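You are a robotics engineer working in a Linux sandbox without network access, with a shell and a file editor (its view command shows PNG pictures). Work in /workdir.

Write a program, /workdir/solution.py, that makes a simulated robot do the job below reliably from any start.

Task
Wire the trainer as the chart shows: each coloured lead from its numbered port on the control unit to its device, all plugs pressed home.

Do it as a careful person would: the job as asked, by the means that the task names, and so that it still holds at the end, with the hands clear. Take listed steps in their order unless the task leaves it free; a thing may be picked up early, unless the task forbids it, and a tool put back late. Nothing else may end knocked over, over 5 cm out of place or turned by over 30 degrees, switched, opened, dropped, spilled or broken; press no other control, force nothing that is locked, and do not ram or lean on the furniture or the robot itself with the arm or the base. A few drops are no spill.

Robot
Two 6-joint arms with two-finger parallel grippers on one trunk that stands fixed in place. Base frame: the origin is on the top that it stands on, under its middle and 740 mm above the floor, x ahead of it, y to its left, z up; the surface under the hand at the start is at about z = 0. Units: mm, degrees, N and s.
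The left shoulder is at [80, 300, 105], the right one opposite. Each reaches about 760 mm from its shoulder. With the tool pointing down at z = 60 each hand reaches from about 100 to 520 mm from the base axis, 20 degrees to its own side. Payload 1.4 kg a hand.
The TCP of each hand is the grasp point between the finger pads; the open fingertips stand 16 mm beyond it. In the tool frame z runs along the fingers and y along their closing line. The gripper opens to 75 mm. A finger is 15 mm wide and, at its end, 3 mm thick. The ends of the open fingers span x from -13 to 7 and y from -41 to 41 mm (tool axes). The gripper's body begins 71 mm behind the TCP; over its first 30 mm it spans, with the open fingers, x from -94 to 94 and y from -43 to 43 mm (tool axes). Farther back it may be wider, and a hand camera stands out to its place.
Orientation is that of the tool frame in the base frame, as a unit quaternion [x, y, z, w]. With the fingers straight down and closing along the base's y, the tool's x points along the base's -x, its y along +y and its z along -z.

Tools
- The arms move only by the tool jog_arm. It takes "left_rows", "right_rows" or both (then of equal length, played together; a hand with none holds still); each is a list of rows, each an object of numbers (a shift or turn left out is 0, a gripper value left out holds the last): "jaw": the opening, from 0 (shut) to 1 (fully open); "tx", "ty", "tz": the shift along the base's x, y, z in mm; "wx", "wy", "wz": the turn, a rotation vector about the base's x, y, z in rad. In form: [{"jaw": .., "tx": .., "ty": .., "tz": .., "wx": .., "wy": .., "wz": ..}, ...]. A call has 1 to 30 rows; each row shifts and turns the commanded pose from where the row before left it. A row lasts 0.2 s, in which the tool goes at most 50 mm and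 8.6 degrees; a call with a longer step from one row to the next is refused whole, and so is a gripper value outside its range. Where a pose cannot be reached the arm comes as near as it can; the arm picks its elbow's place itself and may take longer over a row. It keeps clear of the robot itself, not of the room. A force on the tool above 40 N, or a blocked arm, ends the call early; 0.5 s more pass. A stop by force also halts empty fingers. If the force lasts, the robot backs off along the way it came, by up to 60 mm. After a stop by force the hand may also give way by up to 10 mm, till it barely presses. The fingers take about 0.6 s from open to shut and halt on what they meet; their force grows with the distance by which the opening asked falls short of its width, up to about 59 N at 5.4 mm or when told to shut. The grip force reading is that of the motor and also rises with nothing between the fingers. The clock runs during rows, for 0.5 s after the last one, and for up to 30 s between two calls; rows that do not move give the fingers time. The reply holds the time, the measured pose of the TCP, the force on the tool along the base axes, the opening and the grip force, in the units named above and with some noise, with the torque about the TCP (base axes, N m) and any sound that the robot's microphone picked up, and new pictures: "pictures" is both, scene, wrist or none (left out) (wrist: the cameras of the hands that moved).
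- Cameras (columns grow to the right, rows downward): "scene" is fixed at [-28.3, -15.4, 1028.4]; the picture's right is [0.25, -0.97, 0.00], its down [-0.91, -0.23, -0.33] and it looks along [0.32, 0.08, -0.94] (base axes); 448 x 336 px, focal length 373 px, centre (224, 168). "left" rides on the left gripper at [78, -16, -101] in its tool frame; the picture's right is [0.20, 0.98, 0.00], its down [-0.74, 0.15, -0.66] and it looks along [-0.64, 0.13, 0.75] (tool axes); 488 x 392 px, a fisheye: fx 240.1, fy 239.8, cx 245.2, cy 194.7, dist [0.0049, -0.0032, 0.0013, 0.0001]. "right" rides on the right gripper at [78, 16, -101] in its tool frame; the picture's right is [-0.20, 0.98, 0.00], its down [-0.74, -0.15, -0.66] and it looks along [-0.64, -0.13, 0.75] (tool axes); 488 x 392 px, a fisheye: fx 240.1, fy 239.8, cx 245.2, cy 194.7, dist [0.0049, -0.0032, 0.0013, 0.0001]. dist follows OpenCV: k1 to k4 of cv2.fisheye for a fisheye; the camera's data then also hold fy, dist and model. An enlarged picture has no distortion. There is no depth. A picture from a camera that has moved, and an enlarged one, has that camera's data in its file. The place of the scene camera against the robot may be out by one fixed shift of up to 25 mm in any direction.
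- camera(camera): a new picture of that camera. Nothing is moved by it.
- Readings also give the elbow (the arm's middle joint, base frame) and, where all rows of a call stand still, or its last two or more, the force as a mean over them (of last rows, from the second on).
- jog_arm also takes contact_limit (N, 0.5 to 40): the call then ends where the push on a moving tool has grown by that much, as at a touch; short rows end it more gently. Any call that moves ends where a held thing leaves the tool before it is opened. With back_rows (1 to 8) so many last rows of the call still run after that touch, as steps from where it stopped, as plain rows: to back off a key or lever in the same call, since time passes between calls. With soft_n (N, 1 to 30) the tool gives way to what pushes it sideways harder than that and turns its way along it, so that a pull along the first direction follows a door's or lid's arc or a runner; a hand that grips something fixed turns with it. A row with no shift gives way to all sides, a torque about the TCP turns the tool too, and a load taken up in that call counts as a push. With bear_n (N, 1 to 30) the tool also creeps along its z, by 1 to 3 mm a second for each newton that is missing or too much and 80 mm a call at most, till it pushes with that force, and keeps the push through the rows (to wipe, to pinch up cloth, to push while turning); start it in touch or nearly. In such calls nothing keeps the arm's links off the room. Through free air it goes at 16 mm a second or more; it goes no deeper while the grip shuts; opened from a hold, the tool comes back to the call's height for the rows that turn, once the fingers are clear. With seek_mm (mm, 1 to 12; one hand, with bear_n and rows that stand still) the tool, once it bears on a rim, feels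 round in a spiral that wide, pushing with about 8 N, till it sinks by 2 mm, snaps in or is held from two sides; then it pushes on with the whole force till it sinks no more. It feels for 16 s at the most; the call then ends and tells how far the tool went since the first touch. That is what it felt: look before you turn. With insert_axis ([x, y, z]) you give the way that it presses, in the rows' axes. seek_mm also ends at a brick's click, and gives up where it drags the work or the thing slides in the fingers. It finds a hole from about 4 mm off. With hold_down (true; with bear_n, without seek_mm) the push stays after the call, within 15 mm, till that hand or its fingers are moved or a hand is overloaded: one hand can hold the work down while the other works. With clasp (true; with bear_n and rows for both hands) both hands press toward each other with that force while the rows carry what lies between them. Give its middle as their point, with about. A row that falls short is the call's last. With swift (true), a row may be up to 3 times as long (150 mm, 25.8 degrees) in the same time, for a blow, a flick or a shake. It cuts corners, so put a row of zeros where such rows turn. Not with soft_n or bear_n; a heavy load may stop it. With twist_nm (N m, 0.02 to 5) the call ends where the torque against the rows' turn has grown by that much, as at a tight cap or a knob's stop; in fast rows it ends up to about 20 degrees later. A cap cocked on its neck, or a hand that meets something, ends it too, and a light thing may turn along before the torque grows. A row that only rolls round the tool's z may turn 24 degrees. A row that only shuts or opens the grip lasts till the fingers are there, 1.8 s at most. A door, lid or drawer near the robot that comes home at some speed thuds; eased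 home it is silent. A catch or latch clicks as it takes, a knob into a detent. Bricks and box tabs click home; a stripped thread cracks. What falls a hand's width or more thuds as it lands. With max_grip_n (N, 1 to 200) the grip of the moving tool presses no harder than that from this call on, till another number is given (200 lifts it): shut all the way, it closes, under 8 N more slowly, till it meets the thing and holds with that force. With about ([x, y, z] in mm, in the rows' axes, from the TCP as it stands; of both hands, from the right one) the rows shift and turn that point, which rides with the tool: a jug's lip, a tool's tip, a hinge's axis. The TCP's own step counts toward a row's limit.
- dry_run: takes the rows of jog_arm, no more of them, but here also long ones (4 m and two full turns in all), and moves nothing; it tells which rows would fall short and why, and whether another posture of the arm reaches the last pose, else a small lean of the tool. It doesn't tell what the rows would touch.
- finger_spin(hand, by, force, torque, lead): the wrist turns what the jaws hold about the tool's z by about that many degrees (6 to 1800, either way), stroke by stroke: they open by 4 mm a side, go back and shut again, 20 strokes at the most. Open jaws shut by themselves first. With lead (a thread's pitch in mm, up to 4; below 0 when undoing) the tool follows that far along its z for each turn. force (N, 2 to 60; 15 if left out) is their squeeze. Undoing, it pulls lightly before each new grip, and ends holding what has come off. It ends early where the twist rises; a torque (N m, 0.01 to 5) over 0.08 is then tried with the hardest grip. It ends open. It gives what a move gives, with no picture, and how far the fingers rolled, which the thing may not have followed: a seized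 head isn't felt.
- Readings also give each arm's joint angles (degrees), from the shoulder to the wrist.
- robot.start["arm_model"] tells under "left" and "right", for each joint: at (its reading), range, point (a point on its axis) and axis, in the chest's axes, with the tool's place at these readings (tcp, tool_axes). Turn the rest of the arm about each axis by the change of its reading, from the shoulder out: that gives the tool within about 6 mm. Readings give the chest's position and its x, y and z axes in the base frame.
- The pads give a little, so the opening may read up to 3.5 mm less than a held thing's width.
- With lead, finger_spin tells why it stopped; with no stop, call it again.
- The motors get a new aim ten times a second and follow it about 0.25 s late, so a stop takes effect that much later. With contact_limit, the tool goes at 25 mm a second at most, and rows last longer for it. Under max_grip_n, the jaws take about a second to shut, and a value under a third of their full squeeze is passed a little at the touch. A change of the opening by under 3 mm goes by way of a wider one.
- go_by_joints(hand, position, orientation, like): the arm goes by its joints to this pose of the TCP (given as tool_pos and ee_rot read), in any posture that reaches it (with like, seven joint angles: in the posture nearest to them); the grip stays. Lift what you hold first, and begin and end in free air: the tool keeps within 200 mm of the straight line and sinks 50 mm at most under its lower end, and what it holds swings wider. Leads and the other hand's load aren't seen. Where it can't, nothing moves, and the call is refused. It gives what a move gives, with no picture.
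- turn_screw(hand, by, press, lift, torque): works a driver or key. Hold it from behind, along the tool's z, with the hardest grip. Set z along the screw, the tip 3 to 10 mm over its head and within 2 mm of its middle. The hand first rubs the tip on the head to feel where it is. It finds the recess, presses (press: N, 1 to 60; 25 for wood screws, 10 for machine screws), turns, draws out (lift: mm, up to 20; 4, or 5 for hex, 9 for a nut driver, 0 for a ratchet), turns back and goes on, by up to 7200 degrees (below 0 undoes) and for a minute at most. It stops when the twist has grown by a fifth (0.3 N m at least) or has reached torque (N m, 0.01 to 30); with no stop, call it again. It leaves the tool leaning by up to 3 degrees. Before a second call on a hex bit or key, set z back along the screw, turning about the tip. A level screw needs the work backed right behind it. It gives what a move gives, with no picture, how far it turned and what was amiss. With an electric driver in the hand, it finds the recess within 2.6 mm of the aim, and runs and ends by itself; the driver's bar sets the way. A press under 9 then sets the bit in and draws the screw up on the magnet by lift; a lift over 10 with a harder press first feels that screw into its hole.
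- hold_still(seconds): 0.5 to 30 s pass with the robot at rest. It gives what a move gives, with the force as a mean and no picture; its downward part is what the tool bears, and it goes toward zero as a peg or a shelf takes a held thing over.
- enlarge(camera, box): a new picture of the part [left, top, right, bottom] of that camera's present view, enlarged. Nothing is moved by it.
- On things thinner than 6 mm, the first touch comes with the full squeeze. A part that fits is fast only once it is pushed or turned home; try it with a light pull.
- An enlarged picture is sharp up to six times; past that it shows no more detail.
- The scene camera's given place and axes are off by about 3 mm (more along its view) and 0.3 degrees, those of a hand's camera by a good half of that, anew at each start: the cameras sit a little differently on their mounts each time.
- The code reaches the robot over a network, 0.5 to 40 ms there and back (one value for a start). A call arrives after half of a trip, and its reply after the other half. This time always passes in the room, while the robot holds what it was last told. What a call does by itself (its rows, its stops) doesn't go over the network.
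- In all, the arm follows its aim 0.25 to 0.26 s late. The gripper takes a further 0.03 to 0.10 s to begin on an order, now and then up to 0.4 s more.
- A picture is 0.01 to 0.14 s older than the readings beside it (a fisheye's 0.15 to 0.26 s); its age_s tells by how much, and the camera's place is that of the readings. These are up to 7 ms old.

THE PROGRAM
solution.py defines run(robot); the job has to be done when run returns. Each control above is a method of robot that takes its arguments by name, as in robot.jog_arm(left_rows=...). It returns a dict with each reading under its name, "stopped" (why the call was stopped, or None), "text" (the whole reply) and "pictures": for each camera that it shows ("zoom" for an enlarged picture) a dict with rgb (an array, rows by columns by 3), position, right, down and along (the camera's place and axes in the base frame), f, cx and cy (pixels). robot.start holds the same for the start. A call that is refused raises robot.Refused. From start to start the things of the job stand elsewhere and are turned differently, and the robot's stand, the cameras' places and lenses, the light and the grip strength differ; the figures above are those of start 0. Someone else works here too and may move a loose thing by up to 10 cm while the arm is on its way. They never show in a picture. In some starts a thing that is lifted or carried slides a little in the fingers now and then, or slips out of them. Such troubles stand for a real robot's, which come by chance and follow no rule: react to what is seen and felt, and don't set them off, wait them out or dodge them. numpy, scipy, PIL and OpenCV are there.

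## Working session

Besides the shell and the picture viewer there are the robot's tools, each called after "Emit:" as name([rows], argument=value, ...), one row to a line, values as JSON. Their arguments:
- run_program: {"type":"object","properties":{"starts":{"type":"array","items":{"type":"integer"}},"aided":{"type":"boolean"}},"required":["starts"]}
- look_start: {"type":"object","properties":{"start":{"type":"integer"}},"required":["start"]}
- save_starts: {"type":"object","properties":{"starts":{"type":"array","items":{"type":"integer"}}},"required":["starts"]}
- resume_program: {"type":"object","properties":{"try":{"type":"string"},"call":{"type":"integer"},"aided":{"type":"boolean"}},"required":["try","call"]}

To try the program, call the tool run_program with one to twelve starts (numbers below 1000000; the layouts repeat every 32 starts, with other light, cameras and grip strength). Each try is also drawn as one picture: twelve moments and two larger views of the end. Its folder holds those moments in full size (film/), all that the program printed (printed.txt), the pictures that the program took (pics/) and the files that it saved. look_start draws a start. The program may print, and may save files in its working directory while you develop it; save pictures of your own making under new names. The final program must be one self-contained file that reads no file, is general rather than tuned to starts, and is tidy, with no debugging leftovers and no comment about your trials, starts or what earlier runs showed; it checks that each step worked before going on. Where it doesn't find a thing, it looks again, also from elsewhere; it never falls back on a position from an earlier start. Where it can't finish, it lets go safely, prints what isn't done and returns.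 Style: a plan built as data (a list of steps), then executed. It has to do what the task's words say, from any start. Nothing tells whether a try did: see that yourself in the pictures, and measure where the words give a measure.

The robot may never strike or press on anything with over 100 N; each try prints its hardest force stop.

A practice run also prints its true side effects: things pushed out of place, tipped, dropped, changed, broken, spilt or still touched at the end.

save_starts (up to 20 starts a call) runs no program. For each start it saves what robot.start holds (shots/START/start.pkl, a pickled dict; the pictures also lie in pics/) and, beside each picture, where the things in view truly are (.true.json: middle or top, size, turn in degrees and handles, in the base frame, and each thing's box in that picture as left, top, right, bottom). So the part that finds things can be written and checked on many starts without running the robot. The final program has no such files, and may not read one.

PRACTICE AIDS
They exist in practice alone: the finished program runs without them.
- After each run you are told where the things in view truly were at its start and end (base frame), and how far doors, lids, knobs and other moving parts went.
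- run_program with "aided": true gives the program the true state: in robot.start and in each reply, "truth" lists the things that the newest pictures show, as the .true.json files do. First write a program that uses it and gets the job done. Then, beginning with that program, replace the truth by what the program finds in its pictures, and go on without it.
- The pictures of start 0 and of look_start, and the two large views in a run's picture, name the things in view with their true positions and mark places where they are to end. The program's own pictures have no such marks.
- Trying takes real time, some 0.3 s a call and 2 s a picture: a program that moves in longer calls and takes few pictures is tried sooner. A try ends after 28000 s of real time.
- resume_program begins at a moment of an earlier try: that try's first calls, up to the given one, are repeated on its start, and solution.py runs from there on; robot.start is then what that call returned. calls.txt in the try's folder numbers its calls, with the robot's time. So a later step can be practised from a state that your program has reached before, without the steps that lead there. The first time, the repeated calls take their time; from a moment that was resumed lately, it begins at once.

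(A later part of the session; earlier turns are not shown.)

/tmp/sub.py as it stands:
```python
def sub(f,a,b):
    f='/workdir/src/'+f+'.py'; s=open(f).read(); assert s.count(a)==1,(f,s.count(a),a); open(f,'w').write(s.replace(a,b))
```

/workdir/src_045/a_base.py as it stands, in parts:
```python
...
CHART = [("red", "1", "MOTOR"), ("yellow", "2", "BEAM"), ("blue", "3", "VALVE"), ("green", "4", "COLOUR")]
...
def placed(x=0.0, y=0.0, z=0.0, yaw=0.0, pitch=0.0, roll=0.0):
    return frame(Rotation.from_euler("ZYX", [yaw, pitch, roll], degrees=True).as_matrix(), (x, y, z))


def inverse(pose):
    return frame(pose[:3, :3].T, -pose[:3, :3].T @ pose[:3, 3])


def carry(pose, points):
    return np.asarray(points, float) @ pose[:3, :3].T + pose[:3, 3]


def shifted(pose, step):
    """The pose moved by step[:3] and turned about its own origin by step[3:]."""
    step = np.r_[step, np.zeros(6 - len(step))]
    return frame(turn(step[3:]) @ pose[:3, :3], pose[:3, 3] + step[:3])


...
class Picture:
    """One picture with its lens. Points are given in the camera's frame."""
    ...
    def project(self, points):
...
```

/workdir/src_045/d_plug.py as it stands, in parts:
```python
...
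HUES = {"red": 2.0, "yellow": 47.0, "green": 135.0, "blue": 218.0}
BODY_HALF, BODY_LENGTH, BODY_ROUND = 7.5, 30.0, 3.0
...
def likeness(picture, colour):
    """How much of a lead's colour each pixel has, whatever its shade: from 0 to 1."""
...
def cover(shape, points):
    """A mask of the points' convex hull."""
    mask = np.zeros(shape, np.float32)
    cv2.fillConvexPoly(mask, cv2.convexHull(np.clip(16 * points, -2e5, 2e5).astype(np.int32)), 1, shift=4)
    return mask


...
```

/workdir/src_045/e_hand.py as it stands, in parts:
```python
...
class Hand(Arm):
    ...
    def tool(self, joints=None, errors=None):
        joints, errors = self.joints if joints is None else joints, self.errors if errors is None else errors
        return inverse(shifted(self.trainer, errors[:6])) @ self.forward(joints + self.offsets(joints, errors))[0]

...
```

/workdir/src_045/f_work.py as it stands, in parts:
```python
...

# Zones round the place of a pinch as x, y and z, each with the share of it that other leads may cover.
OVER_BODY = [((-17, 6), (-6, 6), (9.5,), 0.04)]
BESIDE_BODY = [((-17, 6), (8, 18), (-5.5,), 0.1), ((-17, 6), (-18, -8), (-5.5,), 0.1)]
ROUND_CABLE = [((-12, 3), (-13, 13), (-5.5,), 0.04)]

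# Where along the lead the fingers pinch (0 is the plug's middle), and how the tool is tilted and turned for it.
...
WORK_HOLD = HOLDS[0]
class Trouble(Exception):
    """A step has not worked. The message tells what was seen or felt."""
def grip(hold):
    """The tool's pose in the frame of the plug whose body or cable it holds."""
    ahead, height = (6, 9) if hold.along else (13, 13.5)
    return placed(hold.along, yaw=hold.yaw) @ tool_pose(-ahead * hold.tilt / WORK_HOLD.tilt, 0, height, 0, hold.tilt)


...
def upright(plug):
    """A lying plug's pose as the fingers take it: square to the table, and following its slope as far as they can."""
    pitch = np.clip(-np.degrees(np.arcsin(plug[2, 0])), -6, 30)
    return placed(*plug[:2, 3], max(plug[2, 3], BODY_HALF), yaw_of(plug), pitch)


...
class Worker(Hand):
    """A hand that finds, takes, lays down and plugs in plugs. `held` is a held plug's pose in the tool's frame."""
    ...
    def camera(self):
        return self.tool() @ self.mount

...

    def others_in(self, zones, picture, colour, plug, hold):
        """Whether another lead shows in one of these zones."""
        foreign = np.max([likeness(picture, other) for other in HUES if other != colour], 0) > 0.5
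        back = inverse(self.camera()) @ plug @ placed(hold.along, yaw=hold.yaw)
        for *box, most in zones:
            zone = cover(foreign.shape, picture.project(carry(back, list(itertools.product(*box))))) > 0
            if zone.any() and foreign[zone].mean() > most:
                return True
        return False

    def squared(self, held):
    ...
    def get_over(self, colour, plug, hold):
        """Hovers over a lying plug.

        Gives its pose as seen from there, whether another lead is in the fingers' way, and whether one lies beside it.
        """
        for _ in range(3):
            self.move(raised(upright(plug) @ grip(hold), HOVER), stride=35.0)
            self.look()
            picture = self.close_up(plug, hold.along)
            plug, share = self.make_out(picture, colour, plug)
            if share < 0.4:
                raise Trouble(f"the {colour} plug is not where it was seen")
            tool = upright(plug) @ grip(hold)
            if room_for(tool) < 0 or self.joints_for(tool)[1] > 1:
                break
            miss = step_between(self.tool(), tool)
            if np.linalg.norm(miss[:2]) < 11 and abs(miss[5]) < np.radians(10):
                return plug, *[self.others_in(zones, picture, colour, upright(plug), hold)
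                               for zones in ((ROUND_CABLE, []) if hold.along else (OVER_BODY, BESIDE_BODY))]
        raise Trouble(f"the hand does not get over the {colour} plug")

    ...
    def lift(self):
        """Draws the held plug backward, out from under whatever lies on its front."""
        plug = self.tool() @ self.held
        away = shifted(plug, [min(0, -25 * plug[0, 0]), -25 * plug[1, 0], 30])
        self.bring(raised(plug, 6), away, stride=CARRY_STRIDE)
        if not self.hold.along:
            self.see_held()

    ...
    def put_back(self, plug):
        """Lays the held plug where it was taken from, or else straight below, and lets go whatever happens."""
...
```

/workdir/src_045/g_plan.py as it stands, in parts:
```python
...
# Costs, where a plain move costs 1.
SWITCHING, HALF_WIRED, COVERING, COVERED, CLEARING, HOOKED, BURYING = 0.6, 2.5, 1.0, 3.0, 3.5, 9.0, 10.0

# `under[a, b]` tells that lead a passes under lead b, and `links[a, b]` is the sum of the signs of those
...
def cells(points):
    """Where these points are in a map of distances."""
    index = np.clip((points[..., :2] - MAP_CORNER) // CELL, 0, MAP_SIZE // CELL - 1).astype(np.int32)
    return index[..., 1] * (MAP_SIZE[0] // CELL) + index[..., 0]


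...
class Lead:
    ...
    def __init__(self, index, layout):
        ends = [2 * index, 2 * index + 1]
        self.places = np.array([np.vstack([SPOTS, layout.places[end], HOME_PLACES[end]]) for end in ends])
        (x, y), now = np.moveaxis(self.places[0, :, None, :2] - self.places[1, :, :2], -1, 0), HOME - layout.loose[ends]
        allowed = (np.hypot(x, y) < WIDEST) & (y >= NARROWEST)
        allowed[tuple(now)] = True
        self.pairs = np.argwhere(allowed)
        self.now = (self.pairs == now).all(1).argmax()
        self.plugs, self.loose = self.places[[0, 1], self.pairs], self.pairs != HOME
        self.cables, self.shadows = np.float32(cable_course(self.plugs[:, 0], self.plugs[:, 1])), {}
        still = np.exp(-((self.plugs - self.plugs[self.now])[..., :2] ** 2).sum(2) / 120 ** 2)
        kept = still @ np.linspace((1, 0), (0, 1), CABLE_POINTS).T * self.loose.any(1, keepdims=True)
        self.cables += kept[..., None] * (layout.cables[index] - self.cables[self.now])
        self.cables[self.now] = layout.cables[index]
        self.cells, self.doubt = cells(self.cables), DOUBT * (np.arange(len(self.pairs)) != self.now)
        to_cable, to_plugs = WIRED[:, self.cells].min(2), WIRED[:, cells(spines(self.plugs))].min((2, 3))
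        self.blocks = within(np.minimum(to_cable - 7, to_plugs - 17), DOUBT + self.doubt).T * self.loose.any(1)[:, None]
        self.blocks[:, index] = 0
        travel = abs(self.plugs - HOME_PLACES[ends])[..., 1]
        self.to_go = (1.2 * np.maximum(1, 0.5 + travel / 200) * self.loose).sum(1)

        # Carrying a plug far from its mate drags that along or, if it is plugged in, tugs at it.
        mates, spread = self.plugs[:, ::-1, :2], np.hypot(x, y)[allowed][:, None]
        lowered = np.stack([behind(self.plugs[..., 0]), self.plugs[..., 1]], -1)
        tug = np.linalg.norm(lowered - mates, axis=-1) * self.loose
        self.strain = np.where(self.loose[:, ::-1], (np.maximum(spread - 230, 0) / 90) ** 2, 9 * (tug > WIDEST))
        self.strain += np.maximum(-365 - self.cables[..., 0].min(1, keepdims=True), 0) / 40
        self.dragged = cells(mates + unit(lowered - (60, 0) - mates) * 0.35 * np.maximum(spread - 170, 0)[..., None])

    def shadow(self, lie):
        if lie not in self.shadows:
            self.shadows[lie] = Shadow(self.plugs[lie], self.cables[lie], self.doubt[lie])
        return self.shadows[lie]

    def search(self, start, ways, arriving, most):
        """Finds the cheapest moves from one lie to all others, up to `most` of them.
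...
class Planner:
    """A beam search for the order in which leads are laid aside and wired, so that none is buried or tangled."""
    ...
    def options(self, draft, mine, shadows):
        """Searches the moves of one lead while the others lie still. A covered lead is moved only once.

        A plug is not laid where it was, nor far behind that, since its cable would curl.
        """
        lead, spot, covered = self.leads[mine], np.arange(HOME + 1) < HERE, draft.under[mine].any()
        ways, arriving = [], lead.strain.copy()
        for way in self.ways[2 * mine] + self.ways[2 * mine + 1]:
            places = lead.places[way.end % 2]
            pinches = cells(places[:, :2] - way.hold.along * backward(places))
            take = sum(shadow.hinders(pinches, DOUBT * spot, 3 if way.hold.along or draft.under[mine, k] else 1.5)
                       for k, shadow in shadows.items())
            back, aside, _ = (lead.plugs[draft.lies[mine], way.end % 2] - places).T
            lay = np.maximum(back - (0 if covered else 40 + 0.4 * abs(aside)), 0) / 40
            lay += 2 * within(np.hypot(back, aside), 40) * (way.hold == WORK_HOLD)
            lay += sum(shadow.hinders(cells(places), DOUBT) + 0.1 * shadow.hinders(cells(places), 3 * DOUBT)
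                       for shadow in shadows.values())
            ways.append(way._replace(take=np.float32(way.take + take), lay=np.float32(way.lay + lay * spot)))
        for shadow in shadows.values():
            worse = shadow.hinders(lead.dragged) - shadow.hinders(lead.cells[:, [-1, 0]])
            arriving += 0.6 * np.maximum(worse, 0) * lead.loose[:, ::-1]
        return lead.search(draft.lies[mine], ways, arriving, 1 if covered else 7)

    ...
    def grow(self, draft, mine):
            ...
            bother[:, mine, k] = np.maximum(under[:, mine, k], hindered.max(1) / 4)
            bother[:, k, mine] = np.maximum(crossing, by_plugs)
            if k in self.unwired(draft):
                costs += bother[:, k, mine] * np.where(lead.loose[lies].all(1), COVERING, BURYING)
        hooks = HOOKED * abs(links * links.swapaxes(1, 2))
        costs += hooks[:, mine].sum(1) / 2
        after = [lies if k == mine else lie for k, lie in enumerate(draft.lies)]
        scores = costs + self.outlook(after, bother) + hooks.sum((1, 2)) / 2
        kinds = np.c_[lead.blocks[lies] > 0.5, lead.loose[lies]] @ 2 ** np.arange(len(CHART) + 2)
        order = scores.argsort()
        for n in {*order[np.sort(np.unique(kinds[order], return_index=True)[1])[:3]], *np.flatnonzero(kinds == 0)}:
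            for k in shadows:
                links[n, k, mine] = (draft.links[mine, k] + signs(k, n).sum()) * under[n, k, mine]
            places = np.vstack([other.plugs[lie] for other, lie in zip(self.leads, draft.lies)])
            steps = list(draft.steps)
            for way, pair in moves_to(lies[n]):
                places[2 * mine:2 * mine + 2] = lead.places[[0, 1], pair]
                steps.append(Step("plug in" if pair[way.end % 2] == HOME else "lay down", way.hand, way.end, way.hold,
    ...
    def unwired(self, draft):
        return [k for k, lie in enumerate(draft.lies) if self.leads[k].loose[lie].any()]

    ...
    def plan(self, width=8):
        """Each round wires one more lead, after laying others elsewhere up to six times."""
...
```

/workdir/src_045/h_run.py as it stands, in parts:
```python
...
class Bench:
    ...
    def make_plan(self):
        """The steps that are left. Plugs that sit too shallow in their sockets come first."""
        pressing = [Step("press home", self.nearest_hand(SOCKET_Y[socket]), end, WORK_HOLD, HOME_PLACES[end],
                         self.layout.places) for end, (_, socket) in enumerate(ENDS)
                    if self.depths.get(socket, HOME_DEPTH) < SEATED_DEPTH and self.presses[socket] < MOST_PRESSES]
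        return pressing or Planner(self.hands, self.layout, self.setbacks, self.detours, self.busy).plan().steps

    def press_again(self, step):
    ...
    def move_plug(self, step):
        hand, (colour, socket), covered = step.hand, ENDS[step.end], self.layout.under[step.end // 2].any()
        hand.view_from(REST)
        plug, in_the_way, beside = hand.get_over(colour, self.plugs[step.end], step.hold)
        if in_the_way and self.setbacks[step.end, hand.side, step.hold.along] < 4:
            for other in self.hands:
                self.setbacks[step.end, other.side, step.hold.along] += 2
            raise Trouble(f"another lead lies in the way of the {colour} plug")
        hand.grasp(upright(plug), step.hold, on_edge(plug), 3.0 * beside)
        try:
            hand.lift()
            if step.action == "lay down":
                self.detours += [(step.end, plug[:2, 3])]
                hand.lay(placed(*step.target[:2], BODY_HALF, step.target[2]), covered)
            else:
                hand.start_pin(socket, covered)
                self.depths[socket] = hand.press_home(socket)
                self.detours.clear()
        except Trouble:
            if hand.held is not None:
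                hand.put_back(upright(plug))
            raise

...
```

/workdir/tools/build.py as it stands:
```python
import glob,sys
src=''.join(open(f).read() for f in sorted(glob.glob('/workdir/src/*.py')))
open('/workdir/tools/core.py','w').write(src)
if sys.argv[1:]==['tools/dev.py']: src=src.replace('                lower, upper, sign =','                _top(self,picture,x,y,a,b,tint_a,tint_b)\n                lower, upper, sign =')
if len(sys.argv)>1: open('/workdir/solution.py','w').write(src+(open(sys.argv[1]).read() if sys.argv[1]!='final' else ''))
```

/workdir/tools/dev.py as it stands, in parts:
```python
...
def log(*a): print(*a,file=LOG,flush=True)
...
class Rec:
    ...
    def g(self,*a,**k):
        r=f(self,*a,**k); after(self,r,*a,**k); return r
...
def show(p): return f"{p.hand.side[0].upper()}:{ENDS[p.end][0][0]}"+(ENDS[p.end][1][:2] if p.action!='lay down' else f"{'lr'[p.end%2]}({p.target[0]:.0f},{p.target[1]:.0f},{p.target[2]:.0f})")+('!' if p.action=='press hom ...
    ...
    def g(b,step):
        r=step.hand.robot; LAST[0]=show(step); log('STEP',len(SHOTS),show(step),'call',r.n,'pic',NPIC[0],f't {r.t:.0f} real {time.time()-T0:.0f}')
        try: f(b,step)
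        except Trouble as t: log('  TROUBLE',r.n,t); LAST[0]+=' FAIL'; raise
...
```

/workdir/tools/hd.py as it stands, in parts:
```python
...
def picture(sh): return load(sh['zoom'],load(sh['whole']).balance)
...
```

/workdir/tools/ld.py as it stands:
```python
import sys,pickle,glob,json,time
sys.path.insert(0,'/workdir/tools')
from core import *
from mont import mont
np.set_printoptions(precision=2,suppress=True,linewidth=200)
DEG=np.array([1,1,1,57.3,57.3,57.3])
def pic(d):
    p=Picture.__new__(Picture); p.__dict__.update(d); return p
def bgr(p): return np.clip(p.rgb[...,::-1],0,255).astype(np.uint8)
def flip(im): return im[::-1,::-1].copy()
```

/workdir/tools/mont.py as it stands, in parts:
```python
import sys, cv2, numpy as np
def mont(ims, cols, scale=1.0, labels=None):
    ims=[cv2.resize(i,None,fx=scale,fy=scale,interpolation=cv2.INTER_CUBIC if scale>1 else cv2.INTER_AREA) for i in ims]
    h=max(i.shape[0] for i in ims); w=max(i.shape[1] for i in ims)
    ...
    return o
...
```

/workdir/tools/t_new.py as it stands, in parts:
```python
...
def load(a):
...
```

```bash
cd /workdir/tools; cat > t_enc.py <<'E'
from ld import *
import re
out=[]
for f in sorted(glob.glob('/workdir/runs/04[15]*/log.txt'))+sorted(glob.glob('/workdir/runs/03[89]*/log.txt')):
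    d=f[:-8]; txt=open(f).read(); pics=sorted(glob.glob(d+'/pics/*.png'),key=lambda f:int(f.split('/')[-1].split('_')[0]))
    mounts={m[0][0].upper():np.array(m[1].split(),float) for m in re.findall(r'centre \d+ (\w+) True \[(.*)\]',txt)}
    if len(mounts)<2: continue
    class R: start=pickle.load(open(f'/workdir/shots/0/start.pkl','rb'))
    H={k[0].upper():Worker(R,k,{}) for k in ('left','right')}
    for blk in re.split(r'^(?=STEP )',txt,flags=re.M)[1:]:
        m=re.match(r'STEP (\d+) ([LR]):(\w)(\S+)',blk); g=re.search(r'grasp \d+ pic (\d+)',blk); h=re.search(r'in hand \[(.*?)\] (\S+) sh',blk)
        if not(g and h) or ')(' in blk.split('\n')[0]: continue
        fn=pics[int(g[1])+4]
        if 'zoom' not in fn: continue
        data=json.load(open(fn[:-3]+'json')); data['rgb']=cv2.imread(fn)[...,::-1]
        w=json.load(open(pics[int(g[1])+3][:-3]+'json')); w['rgb']=cv2.imread(pics[int(g[1])+3])[...,::-1]
        p=Picture(data,Picture(w).balance); mount=H[m[2]].mount.copy(); mount[:3,3]=mounts[m[2]]
        held=inverse(grip(WORK_HOLD)); held[:3,3]=np.array(h[1].split(),float)
        colour=[c for c in HUES if c[0]==m[3]][0]
        foreign=np.max([likeness(p,o) for o in HUES if o!=colour],0)>0.5
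        back=inverse(mount)@held
        z=cover(foreign.shape,p.project(carry(back,list(itertools.product((-15,10),(-5.5,5.5),(7.5,))))))>0
        out.append((foreign[z].mean(),d[-11:],int(m[1]),'pop' in blk,'BESIDE' in blk,fn))
out.sort(reverse=True); print(len(out))
for o in out[:14]: print(f'{o[0]:.3f}',*o[1:5])
print([o[:3] for o in out if o[3]])
cv2.imwrite('/workdir/view/a.png',mont([cv2.imread(o[5]) for o in out[:12]],6,0.5,[f'{o[0]:.2f}' for o in out[:12]]))
E
python3 t_enc.py
```

```text
753
0.400 /038_start9 13 False False
0.383 045_start67 18 True True
0.292 045_start72 17 True True
0.268 045_start77 21 False False
0.011 045_start77 18 False True
0.001 041_start32 10 False False
0.001 /039_start4 25 False False
0.000 041_start41 15 False False
0.000 /039_start4 14 False False
0.000 /039_start4 5 False False
0.000 045_start71 9 False False
0.000 045_start81 20 False False
0.000 045_start81 19 False False
0.000 045_start81 18 False False
[(np.float64(0.3825105461178885), '045_start67', 18), (np.float64(0.2923728813559322), '045_start72', 17), (np.float64(0.0), '038_start30', 17), (np.float64(0.0), '038_start18', 22)]
```

View /workdir/view/a.png

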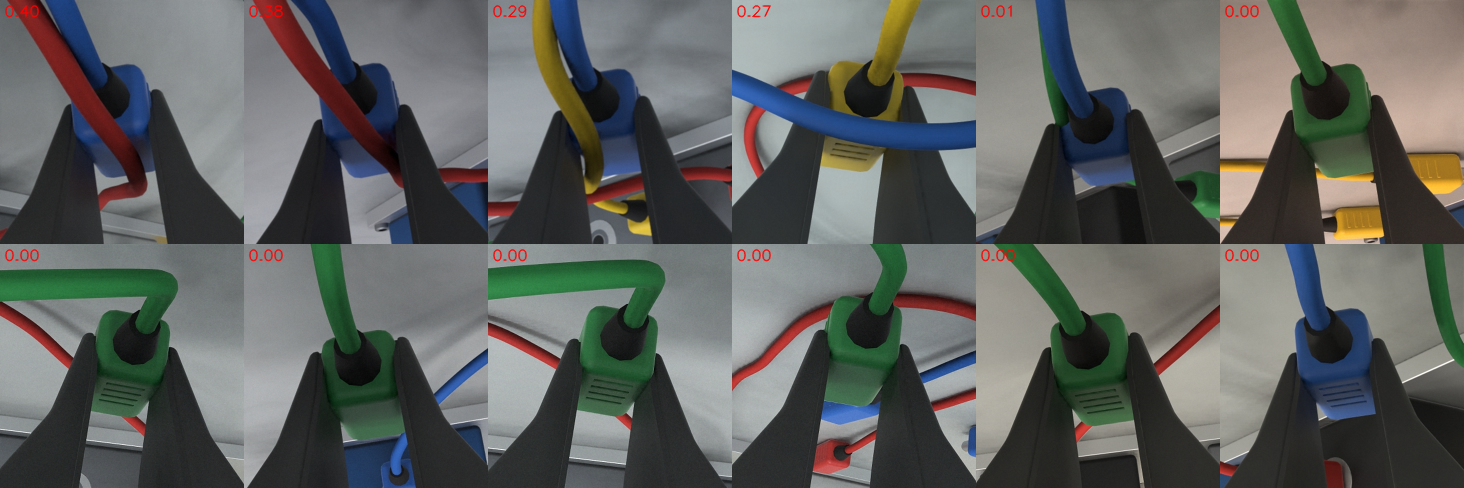

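```bash
cd /workdir; cat > /tmp/e2.py <<'E'
import sys; sys.path.insert(0,'/tmp')
from sub import sub
sub('f_work','''# Zones round the place of a pinch as x, y and z, each with the share of it that other leads may cover.
OVER_BODY = [((-17, 6), (-6, 6), (9.5,), 0.04)]
BESIDE_BODY = [((-17, 6), (8, 18), (-5.5,), 0.1), ((-17, 6), (-18, -8), (-5.5,), 0.1)]
ROUND_CABLE = [((-12, 3), (-13, 13), (-5.5,), 0.04)]
''','''# Zones round the place of a pinch, as bounds in x, y and z.
OVER_BODY, ON_BODY = ((-17, 6), (-6, 6), (9.5,)), ((-15, 10), (-5.5, 5.5), (BODY_HALF,))
BESIDE_BODY = ((-17, 6), (8, 18), (-5.5,)), ((-17, 6), (-18, -8), (-5.5,))
ROUND_CABLE = (-12, 3), (-13, 13), (-5.5,)
''')
sub('f_work','''    def others_in(self, zones, picture, colour, plug, hold):
        """Whether another lead shows in one of these zones."""
        foreign = np.max([likeness(picture, other) for other in HUES if other != colour], 0) > 0.5
        back = inverse(self.camera()) @ plug @ placed(hold.along, yaw=hold.yaw)
        for *box, most in zones:
            zone = cover(foreign.shape, picture.project(carry(back, list(itertools.product(*box))))) > 0
            if zone.any() and foreign[zone].mean() > most:
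                return True
        return False
''','''    def others_in(self, zone, picture, colour, pinch):
        """The share of a zone round the pose of a pinch in which leads of other colours show."""
        foreign = np.max([likeness(picture, other) for other in HUES if other != colour], 0) > 0.5
        corners = carry(inverse(self.camera()) @ pinch, list(itertools.product(*zone)))
        mask = cover(foreign.shape, picture.project(corners))
        return (mask * foreign).sum() / max(mask.sum(), 1)
''')
sub('f_work','''        Gives its pose as seen from there, whether another lead is in the fingers' way, and whether one lies beside it.
''','''        Gives its pose as seen from there, whether another lead is in the fingers' way, and the direction away from
        one that lies beside it, which is zero if none does.
''')
sub('f_work','''                return plug, *[self.others_in(zones, picture, colour, upright(plug), hold)
                               for zones in ((ROUND_CABLE, []) if hold.along else (OVER_BODY, BESIDE_BODY))]
''','''                pinch = upright(plug) @ placed(hold.along, yaw=hold.yaw)
                if hold.along:
                    return plug, self.others_in(ROUND_CABLE, picture, colour, pinch) > 0.04, np.zeros(3)
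                over, left, right = (self.others_in(zone, picture, colour, pinch) for zone in (OVER_BODY, *BESIDE_BODY))
                return plug, over > 0.04, pinch[:3, 1] * (max(left, right) > 0.1) * (1 if right > left else -1)
''')
sub('h_run','''        plug, in_the_way, beside = hand.get_over(''','''        plug, in_the_way, away = hand.get_over(''')
sub('h_run','''3.0 * beside)
        try:
            hand.lift()
''','''3.0 * away.any())
        try:
            hand.lift()
            if away.any() and hand.others_in(ON_BODY, hand.pictures[1], colour, hand.tool() @ hand.held) > 0.1:
                raise Trouble(f"another lead has come between the fingers with the {colour} plug")
''')
sub('h_run','''                hand.put_back(upright(plug))
''','''                hand.put_back(shifted(upright(plug), [min(25 * away[0], 0), 25 * away[1]]))
''')
sub('h_run','''        """The steps that are left. Plugs that sit too shallow in their sockets come first."""
''','''        """The steps that are left. Plugs that sit too shallow in their sockets come first.

        If there is no way to free a lead from under others, it is wired as it lies.
        """
''')
sub('h_run','''        return pressing or Planner(self.hands, self.layout, self.setbacks, self.detours, self.busy).plan().steps
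''','''        uncovered = self.layout._replace(under=np.zeros_like(self.layout.under), links=np.zeros_like(self.layout.links))
        plans = (Planner(self.hands, layout, self.setbacks, self.detours, self.busy).plan().steps
                 for layout in (self.layout, uncovered))
        return pressing or next(filter(None, plans), [])
''')
sub('g_plan','''SWITCHING, HALF_WIRED, COVERING, COVERED, CLEARING, HOOKED, BURYING = 0.6, 2.5, 1.0, 3.0, 3.5, 9.0, 10.0
''','''SWITCHING, HALF_WIRED, COVERING, COVERED, CLEARING = 0.6, 2.5, 1.0, 3.0, 3.5
CURLING, HOOKED, BURYING = 5.0, 9.0, 10.0
''')
sub('g_plan','''        self.dragged = cells(''','''        self.dragged = cells(''')
sub('g_plan','''0.35 * np.maximum(spread - 170, 0)[..., None])
''','''0.35 * np.maximum(spread - 170, 0)[..., None])

        # A plug that is laid close beside and behind its mate makes the cable curl.
        lag = mates[..., 0] - self.plugs[..., 0]
        self.strain += CURLING * np.clip((lag + 5) / 30, 0, 1) * np.clip((150 - y[allowed][:, None]) / 30, 0, 1)
''')
sub('g_plan','''        kinds = np.c_[lead.blocks[lies] > 0.5, lead.loose[lies]] @ 2 ** np.arange(len(CHART) + 2)
''','''        traits = np.c_[lead.blocks[lies][:, self.unwired(draft)] > 0.5, lead.loose[lies]]
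        kinds = traits @ 2 ** np.arange(traits.shape[1])
''')
sub('g_plan','''        A plug is not laid where it was, nor far behind that, since its cable would curl.
''','''        A plug is not laid where it was, nor far behind that, since its cable would bunch up.
''')
E
python3 /tmp/e2.py; sed -i "s/^wrap(Worker,'others_in'.*/wrap(Worker,'others_in',lambda s,r,z,*a:r>(0.1 if z in BESIDE_BODY else 0.04) and log('    BESIDE' if z in BESIDE_BODY else '    ON BODY' if z is ON_BODY else '    IN THE WAY',s.robot.n,f'{r:.2f}'))/" tools/dev.py; python3 tools/build.py tools/dev.py; awk 'length>120 {print FILENAME": "FNR}' src/*.py; cd tools; OMP_NUM_THREADS=1 python3 t_new.py 045_start{66,67,70,71,72,74,75,77,78,79,81} 045_start67:20 045_start72:24 | cut -c1-420
```

```text
045_start66 n19 c29.4 t6+7 g119 L:bl(-130,380) L:br(-105,300) L:rl(-180,240) L:rr(-230,0) L:gCO R:g4 R:yl(-155,-60) R:yr(-80,-140) L:yl(-80,100) R:y2 L:yBE L:br(-230,100) L:bl(-205,180) L:br(-155,-100) L:b3 R:bVA L:rr(-180,-40) L:r1 R:rMO
045_start67 n19 c28.5 t6+6 g124 R:yr(-130,-380) R:yl(-105,-300) R:gr(-130,-200) L:gl(-180,40) L:rr(-105,-40) L:r1 R:rMO R:g4 L:gCO L:br(-230,80) R:yl(-205,-100) R:yr(-155,-180) L:yl(-80,100) R:y2 L:yBE L:bl(-105,180) L:br(-80,-100) L:b3 R:bVA
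045_start70 n17 c26.3 t6+7 g109 R:yl(-230,-140) L:gl(-155,180) L:gr(-130,100) L:r1 L:rMO L:br(-180,40) L:bl(-80,160) L:br(-80,-100) L:b3 R:bVA L:gCO L:g4 L:yl(-205,-20) R:yr(-80,-100) L:yl(-80,100) L:y2 L:yBE
045_start71 n19 c30.1 t6+6 g114 R:yr(-130,-380) R:yl(-105,-300) R:gr(-105,-200) L:gl(-180,40) L:rr(-80,-20) L:r1 R:rMO R:g4 L:gCO L:br(-205,0) L:bl(-80,100) R:br(-80,-100) L:b3 R:bVA R:yl(-230,-100) R:yr(-205,-180) R:yl(-205,100) R:y2 L:yBE
045_start72 n23 c32.4 t6+5 g116 L:bl(-130,380) L:br(-105,300) R:gl(-80,120) R:gr(-130,-60) L:gl(-155,200) R:gr(-130,120) R:r1 R:rMO R:gr(-80,-20) L:gCO R:g4 R:yl(-130,-60) R:yr(-130,-180) R:yl(-205,100) R:y2 L:yBE L:br(-80,100) L:bl(-155,260) R:br(-230,20) L:bl(-80,100) R:br(-80,-100) R:b3 R:bVA
045_start74 n18 c29.1 t7+5 g107 R:yr(-130,-380) R:yl(-105,-300) R:rr(-155,-160) L:rl(-230,40) L:gCO R:g4 L:r1 R:rMO L:br(-205,0) L:bl(-80,100) R:br(-80,-100) L:b3 R:bVA R:yl(-230,-100) R:yr(-205,-180) L:yl(-205,100) R:y2 L:yBE
045_start75 n19 c30.8 t6+4 g90 L:bl(-130,380) L:br(-105,300) R:gl(-130,40) R:gr(-155,-160) L:gl(-155,120) R:rMO L:r1 R:g4 L:gCO R:yl(-205,-100) R:yr(-155,-180) R:yl(-80,100) R:y2 L:yBE L:br(-205,100) L:bl(-105,180) R:br(-80,-100) L:b3 R:bVA
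045_start77 n18 c27.2 t6+5 g102 R:gr(-205,-140) L:gl(-180,60) L:rr(-105,-20) L:r1 R:rMO R:g4 L:gCO R:yr(-130,-300) R:yl(-230,-80) L:br(-80,0) L:bl(-155,180) R:br(-80,-100) L:b3 R:bVA R:yr(-205,-180) L:yl(-205,100) R:y2 L:yBE
045_start78 n19 c29.3 t6+4 g103 L:bl(-130,380) L:br(-105,300) L:rl(-155,180) R:rr(-180,-40) R:gl(-80,20) R:g4 L:gCO L:r1 R:rMO R:yl(-80,0) R:yr(-155,-160) L:yl(-205,120) R:y2 L:yBE L:br(-205,100) L:bl(-105,180) R:br(-80,-100) L:b3 R:bVA
045_start79 n19 c27.0 t5+8 g120 R:rr(-80,-140) R:rl(-130,40) R:rr(-130,-240) R:rl(-80,-160) L:br(-230,80) R:gCO R:g4 R:rl(-155,-60) R:yl(-105,-100) R:yr(-80,-180) R:yl(-80,100) R:y2 L:yBE R:rMO R:r1 L:bl(-205,180) R:br(-205,-100) R:b3 R:bVA
045_start81 n18 c28.1 t5+5 g103 L:bl(-130,380) L:br(-105,300) R:rr(-155,-140) L:rl(-230,80) L:gCO R:g4 R:yl(-155,-60) R:yr(-80,-140) L:yl(-80,100) R:y2 L:yBE L:r1 R:rMO L:br(-205,100) L:bl(-105,180) L:br(-80,-100) L:b3 R:bVAmultiprocessing.pool.RemoteTraceback: 
"""
Traceback (most recent call last):
  File "/workdir/tools/t_new.py", line 33, in one
    ims=(ims+[0*ims[0]]*9)[:9]
                ~~~^^^
IndexError: list index out of range
"""

The above exception was the direct cause of the following exception:

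Traceback (most recent call last):
  File "/workdir/tools/t_new.py", line 38, in <module>
    for r,im in mp.Pool(2).imap(one,sys.argv[1:]): print(r,flush=True); ims.append(im)
                ~~~~~~~~~~~~~~~^^^^^^^^^^^^^^^^^^
IndexError: list index out of range
```

View /workdir/view/a.png

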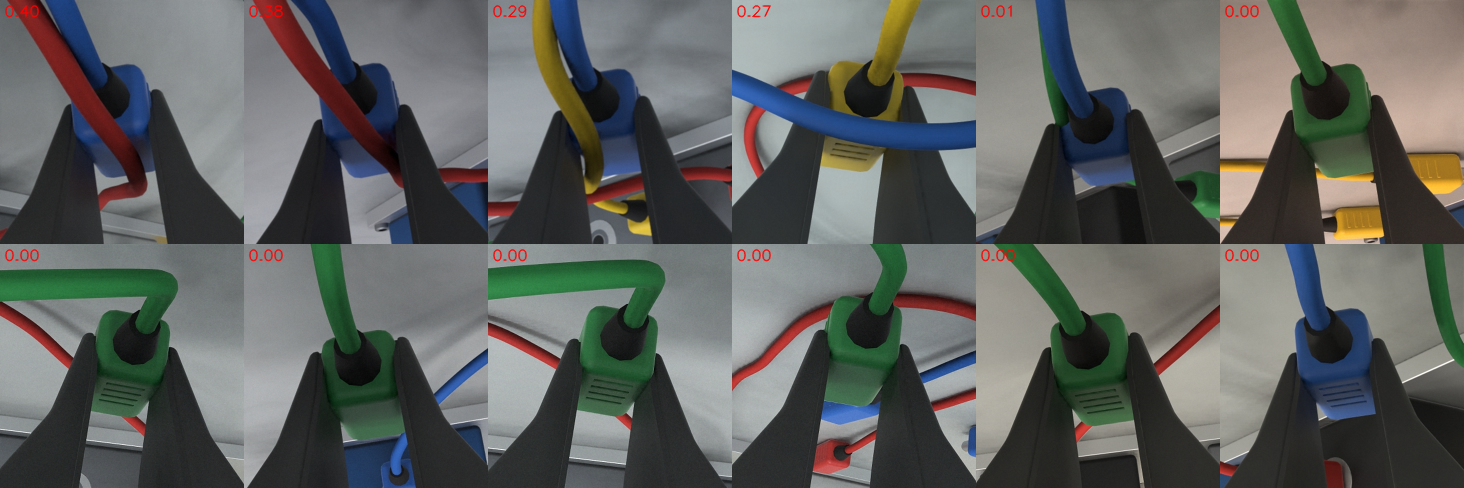

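```bash
cd /workdir; ls; ls runs | tail -15; wc -l src/*; cat tools/build.py; cat tools/dev.py | head -80
```

```text
pics
runs
shots
solution.py
src
src_032
src_034
src_037
src_038
src_039
src_041
src_045
start0
tools
view
043_start48
043_start56
044_start4
045_start37
045_start66
045_start67
045_start70
045_start71
045_start72
045_start74
045_start75
045_start77
045_start78
045_start79
045_start81
  156 src/a_base.py
  125 src/b_face.py
  135 src/c_arm.py
  144 src/d_plug.py
  146 src/e_hand.py
  332 src/f_work.py
  333 src/g_plan.py
  103 src/g_view.py
  217 src/h_run.py
 1691 total
import glob,sys
src=''.join(open(f).read() for f in sorted(glob.glob('/workdir/src/*.py')))
open('/workdir/tools/core.py','w').write(src)
if sys.argv[1:]==['tools/dev.py']: src=src.replace('                lower, upper, sign =','                _top(self,picture,x,y,a,b,tint_a,tint_b)\n                lower, upper, sign =')
if len(sys.argv)>1: open('/workdir/solution.py','w').write(src+(open(sys.argv[1]).read() if sys.argv[1]!='final' else ''))

# ---- development wrapper
import pickle, time, traceback
np.set_printoptions(precision=1,suppress=True,linewidth=200)
DEG=np.array([1,1,1,57.3,57.3,57.3])
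LOG=open('log.txt','w'); T0=time.time(); NPIC=[0]
def log(*a): print(*a,file=LOG,flush=True)
def ypr(W): return Rotation.from_matrix(W[:3,:3]).as_euler('ZYX',degrees=True)
def ps(W): return None if W is None else f"({W[0,3]:.1f},{W[1,3]:.1f},{W[2,3]:.1f}|{yaw_of(W):.0f}"+(f" p{ypr(W)[1]:.0f} r{ypr(W)[2]:.0f})" if 5<abs(ypr(W)[1:]).max()<120 else ")")
class Rec:
    def __init__(s,r): s.r=r; s.start=r.start; s.Refused=r.Refused; s.n=0; s.t=0; s.last=r.start
    def __getattr__(s,n):
        def f(**kw):
            r=getattr(s.r,n)(**kw); s.n+=1; s.t=r.get('time_s',s.t); NPIC[0]+=len(r.get('pictures') or {}); s.last=r
            if r.get('stopped'): log('   STOP',s.n,r['stopped'][:150])
            h=[l for l in r['text'].split('\n') if 'heard' in l]
            if h: log('   ',s.n,h)
            if 'out of reach' in r['text']: log('   SHORT',s.n,[l for l in r['text'].split('\n') if 'out of reach' in l][0][-110:],r['left_tool_pos'],r['right_tool_pos'])
            return r
        return f
SHOTS=[]; TILES=[]; CROPS=[]; STATES=[]
def flatten(o,pics,xs,ys):
    y,x=np.meshgrid(ys,xs); g=np.stack([x,y,0*x+2],-1); out=np.zeros(x.shape+(3,),np.float32)
    for p in pics:
        px=o.pixels(g,p); m=p.shows(px); out[m]=p.sample(p.rgb,px)[m]
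    return out.clip(0,255).astype(np.uint8)[...,::-1].copy()
def grid(ims,n,f):
    rows=ims+[0*ims[0]]*(-len(ims)%n); cv2.imwrite(f,np.vstack([np.hstack(rows[k:k+n]) for k in range(0,len(rows),n)]))
def snap(o,label):
    im=flatten(o,TILES[:3],np.arange(60,-380,-1.5),np.arange(420,-420,-1.5)); cv2.putText(im,label,(4,14),0,0.45,(0,0,255),1,cv2.LINE_AA); SHOTS.append(im); TILES.clear()
    grid(SHOTS,3,'steps.png')
def _top(o,picture,x,y,a,b,ta,tb):
    im=flatten(o,[picture],x+np.arange(20,-20,-.5),y+np.arange(20,-20,-.5)); im[39:41,39:41]=255
    cv2.putText(im,f'{len(SHOTS)}{CHART[a if ta>tb else b][0][0]} {abs(ta-tb):.1f}',(1,10),0,0.4,(0,0,0),1,cv2.LINE_AA); CROPS.append(im); grid(CROPS,20,'crossings.png')
_fp=fit_plug
def fit_plug(*a,**k):
    r=_fp(*a,**k); fit_plug.share=r[1]; return r
_ff=fit_face
def fit_face(*a,**k):
    r=_ff(*a,**k); fit_face.last=f'F{r[2]}/{r[3]:.2f}'; return r
def wrap(cls,name,after):
    f=getattr(cls,name)
    def g(self,*a,**k):
        r=f(self,*a,**k); after(self,r,*a,**k); return r
    setattr(cls,name,g)
wrap(Worker,'see_held',lambda s,W:log('    held',s.robot.n,'tip',carry(W,TIP),'ypr',ypr(W),'in hand',s.held[:3,3],f'{ypr(placed(0,0,0,0,145)@s.held)[1]:.1f} sh {fit_plug.share:.2f} w {s.opening}',fit_face.last))
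wrap(Worker,'make_out',lambda s,W,p,c,g:log('    out',s.robot.n,s.side[0],c,ps(g),'->',ps(W[0]),f'{W[1]:.2f}'))
wrap(Worker,'set_jaws',lambda s,r,o:s.trainer is None or log('    jaws',s.robot.n,o,s.opening,ps(s.tool())))
wrap(Worker,'depth_in',lambda s,r,so,c:log('    depth',s.robot.n,s.side[0],so,c,f'{r:.1f}',fit_face.last))
wrap(Worker,'others_in',lambda s,r,z,*a:r>(0.1 if z in BESIDE_BODY else 0.04) and log('    BESIDE' if z in BESIDE_BODY else '    ON BODY' if z is ON_BODY else '    IN THE WAY',s.robot.n,f'{r:.2f}'))
wrap(Hand,'look',lambda s,r,*a,**k:r or log('    LOOK FAILED',s.robot.n,s.side,fit_face.last,ps(s.tool())))
wrap(Hand,'centre_camera',lambda s,r:log('  centre',s.robot.n,s.side,r,s.mount[:3,3]))
wrap(Hand,'find_trainer',lambda s,r:log('  trainer',s.robot.n,s.side,r,ps(s.trainer),fit_face.last))
def show(p): return f"{p.hand.side[0].upper()}:{ENDS[p.end][0][0]}"+(ENDS[p.end][1][:2] if p.action!='lay down' else f"{'lr'[p.end%2]}({p.target[0]:.0f},{p.target[1]:.0f},{p.target[2]:.0f})")+('!' if p.action=='press home' else '')+('' if p.hold==WORK_HOLD else str(tuple(p.hold)))
LAST=['start']
def _surveyed(b,r):
    h=b.hands[0]
    log('  survey',h.robot.n,' '.join(f"{ENDS[e][0][0]}{'lr'[e%2]}{ps(p)}" for e,p in b.plugs.items()),'| in',' '.join(f'{e}:{d:.1f}' for e,d in b.depths.items()))
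    log('  layers',' '.join(f'{CHART[a][0][0]}<{CHART[c][0][0]}:{b.layout.links[a,c]}' for a,c in np.argwhere(b.layout.under)))
    STATES.append(dict(layout=tuple(b.layout),trainers=[(h.trainer,h.errors) for h in b.hands],setbacks=b.setbacks.copy(),detours=list(b.detours),busy=b.busy)); pickle.dump(STATES,open('states.pkl','wb'))
    snap(b.overview,f'{len(SHOTS)} {LAST[0]}')
wrap(Bench,'survey',_surveyed)
wrap(Overview,'enlarge',lambda s,r,*a:TILES.append(r))
wrap(Bench,'make_plan',lambda b,r:log('PLAN',' '.join(map(show,r))))
def _logged(name):
    f=getattr(Bench,name)
    def g(b,step):
        r=step.hand.robot; LAST[0]=show(step); log('STEP',len(SHOTS),show(step),'call',r.n,'pic',NPIC[0],f't {r.t:.0f} real {time.time()-T0:.0f}')
        try: f(b,step)
        except Trouble as t: log('  TROUBLE',r.n,t); LAST[0]+=' FAIL'; raise
    setattr(Bench,name,g)
wrap(Planner,'plan',lambda s,r:log(f'  cost {r.paid:.1f}'))
_logged('move_plug'); _logged('press_again')
_gr=Worker.grasp
def _grasp(s,plug,hold,rolled,higher=0): log('    grasp',s.robot.n,'pic',NPIC[0],ps(plug@grip(hold))); _gr(s,plug,hold,rolled,higher)
Worker.grasp=_grasp
_ex=Bench.execute
def _execute(b,plan):
    if len(SHOTS)>34: raise Trouble('dev limit')
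    _ex(b,plan)
```

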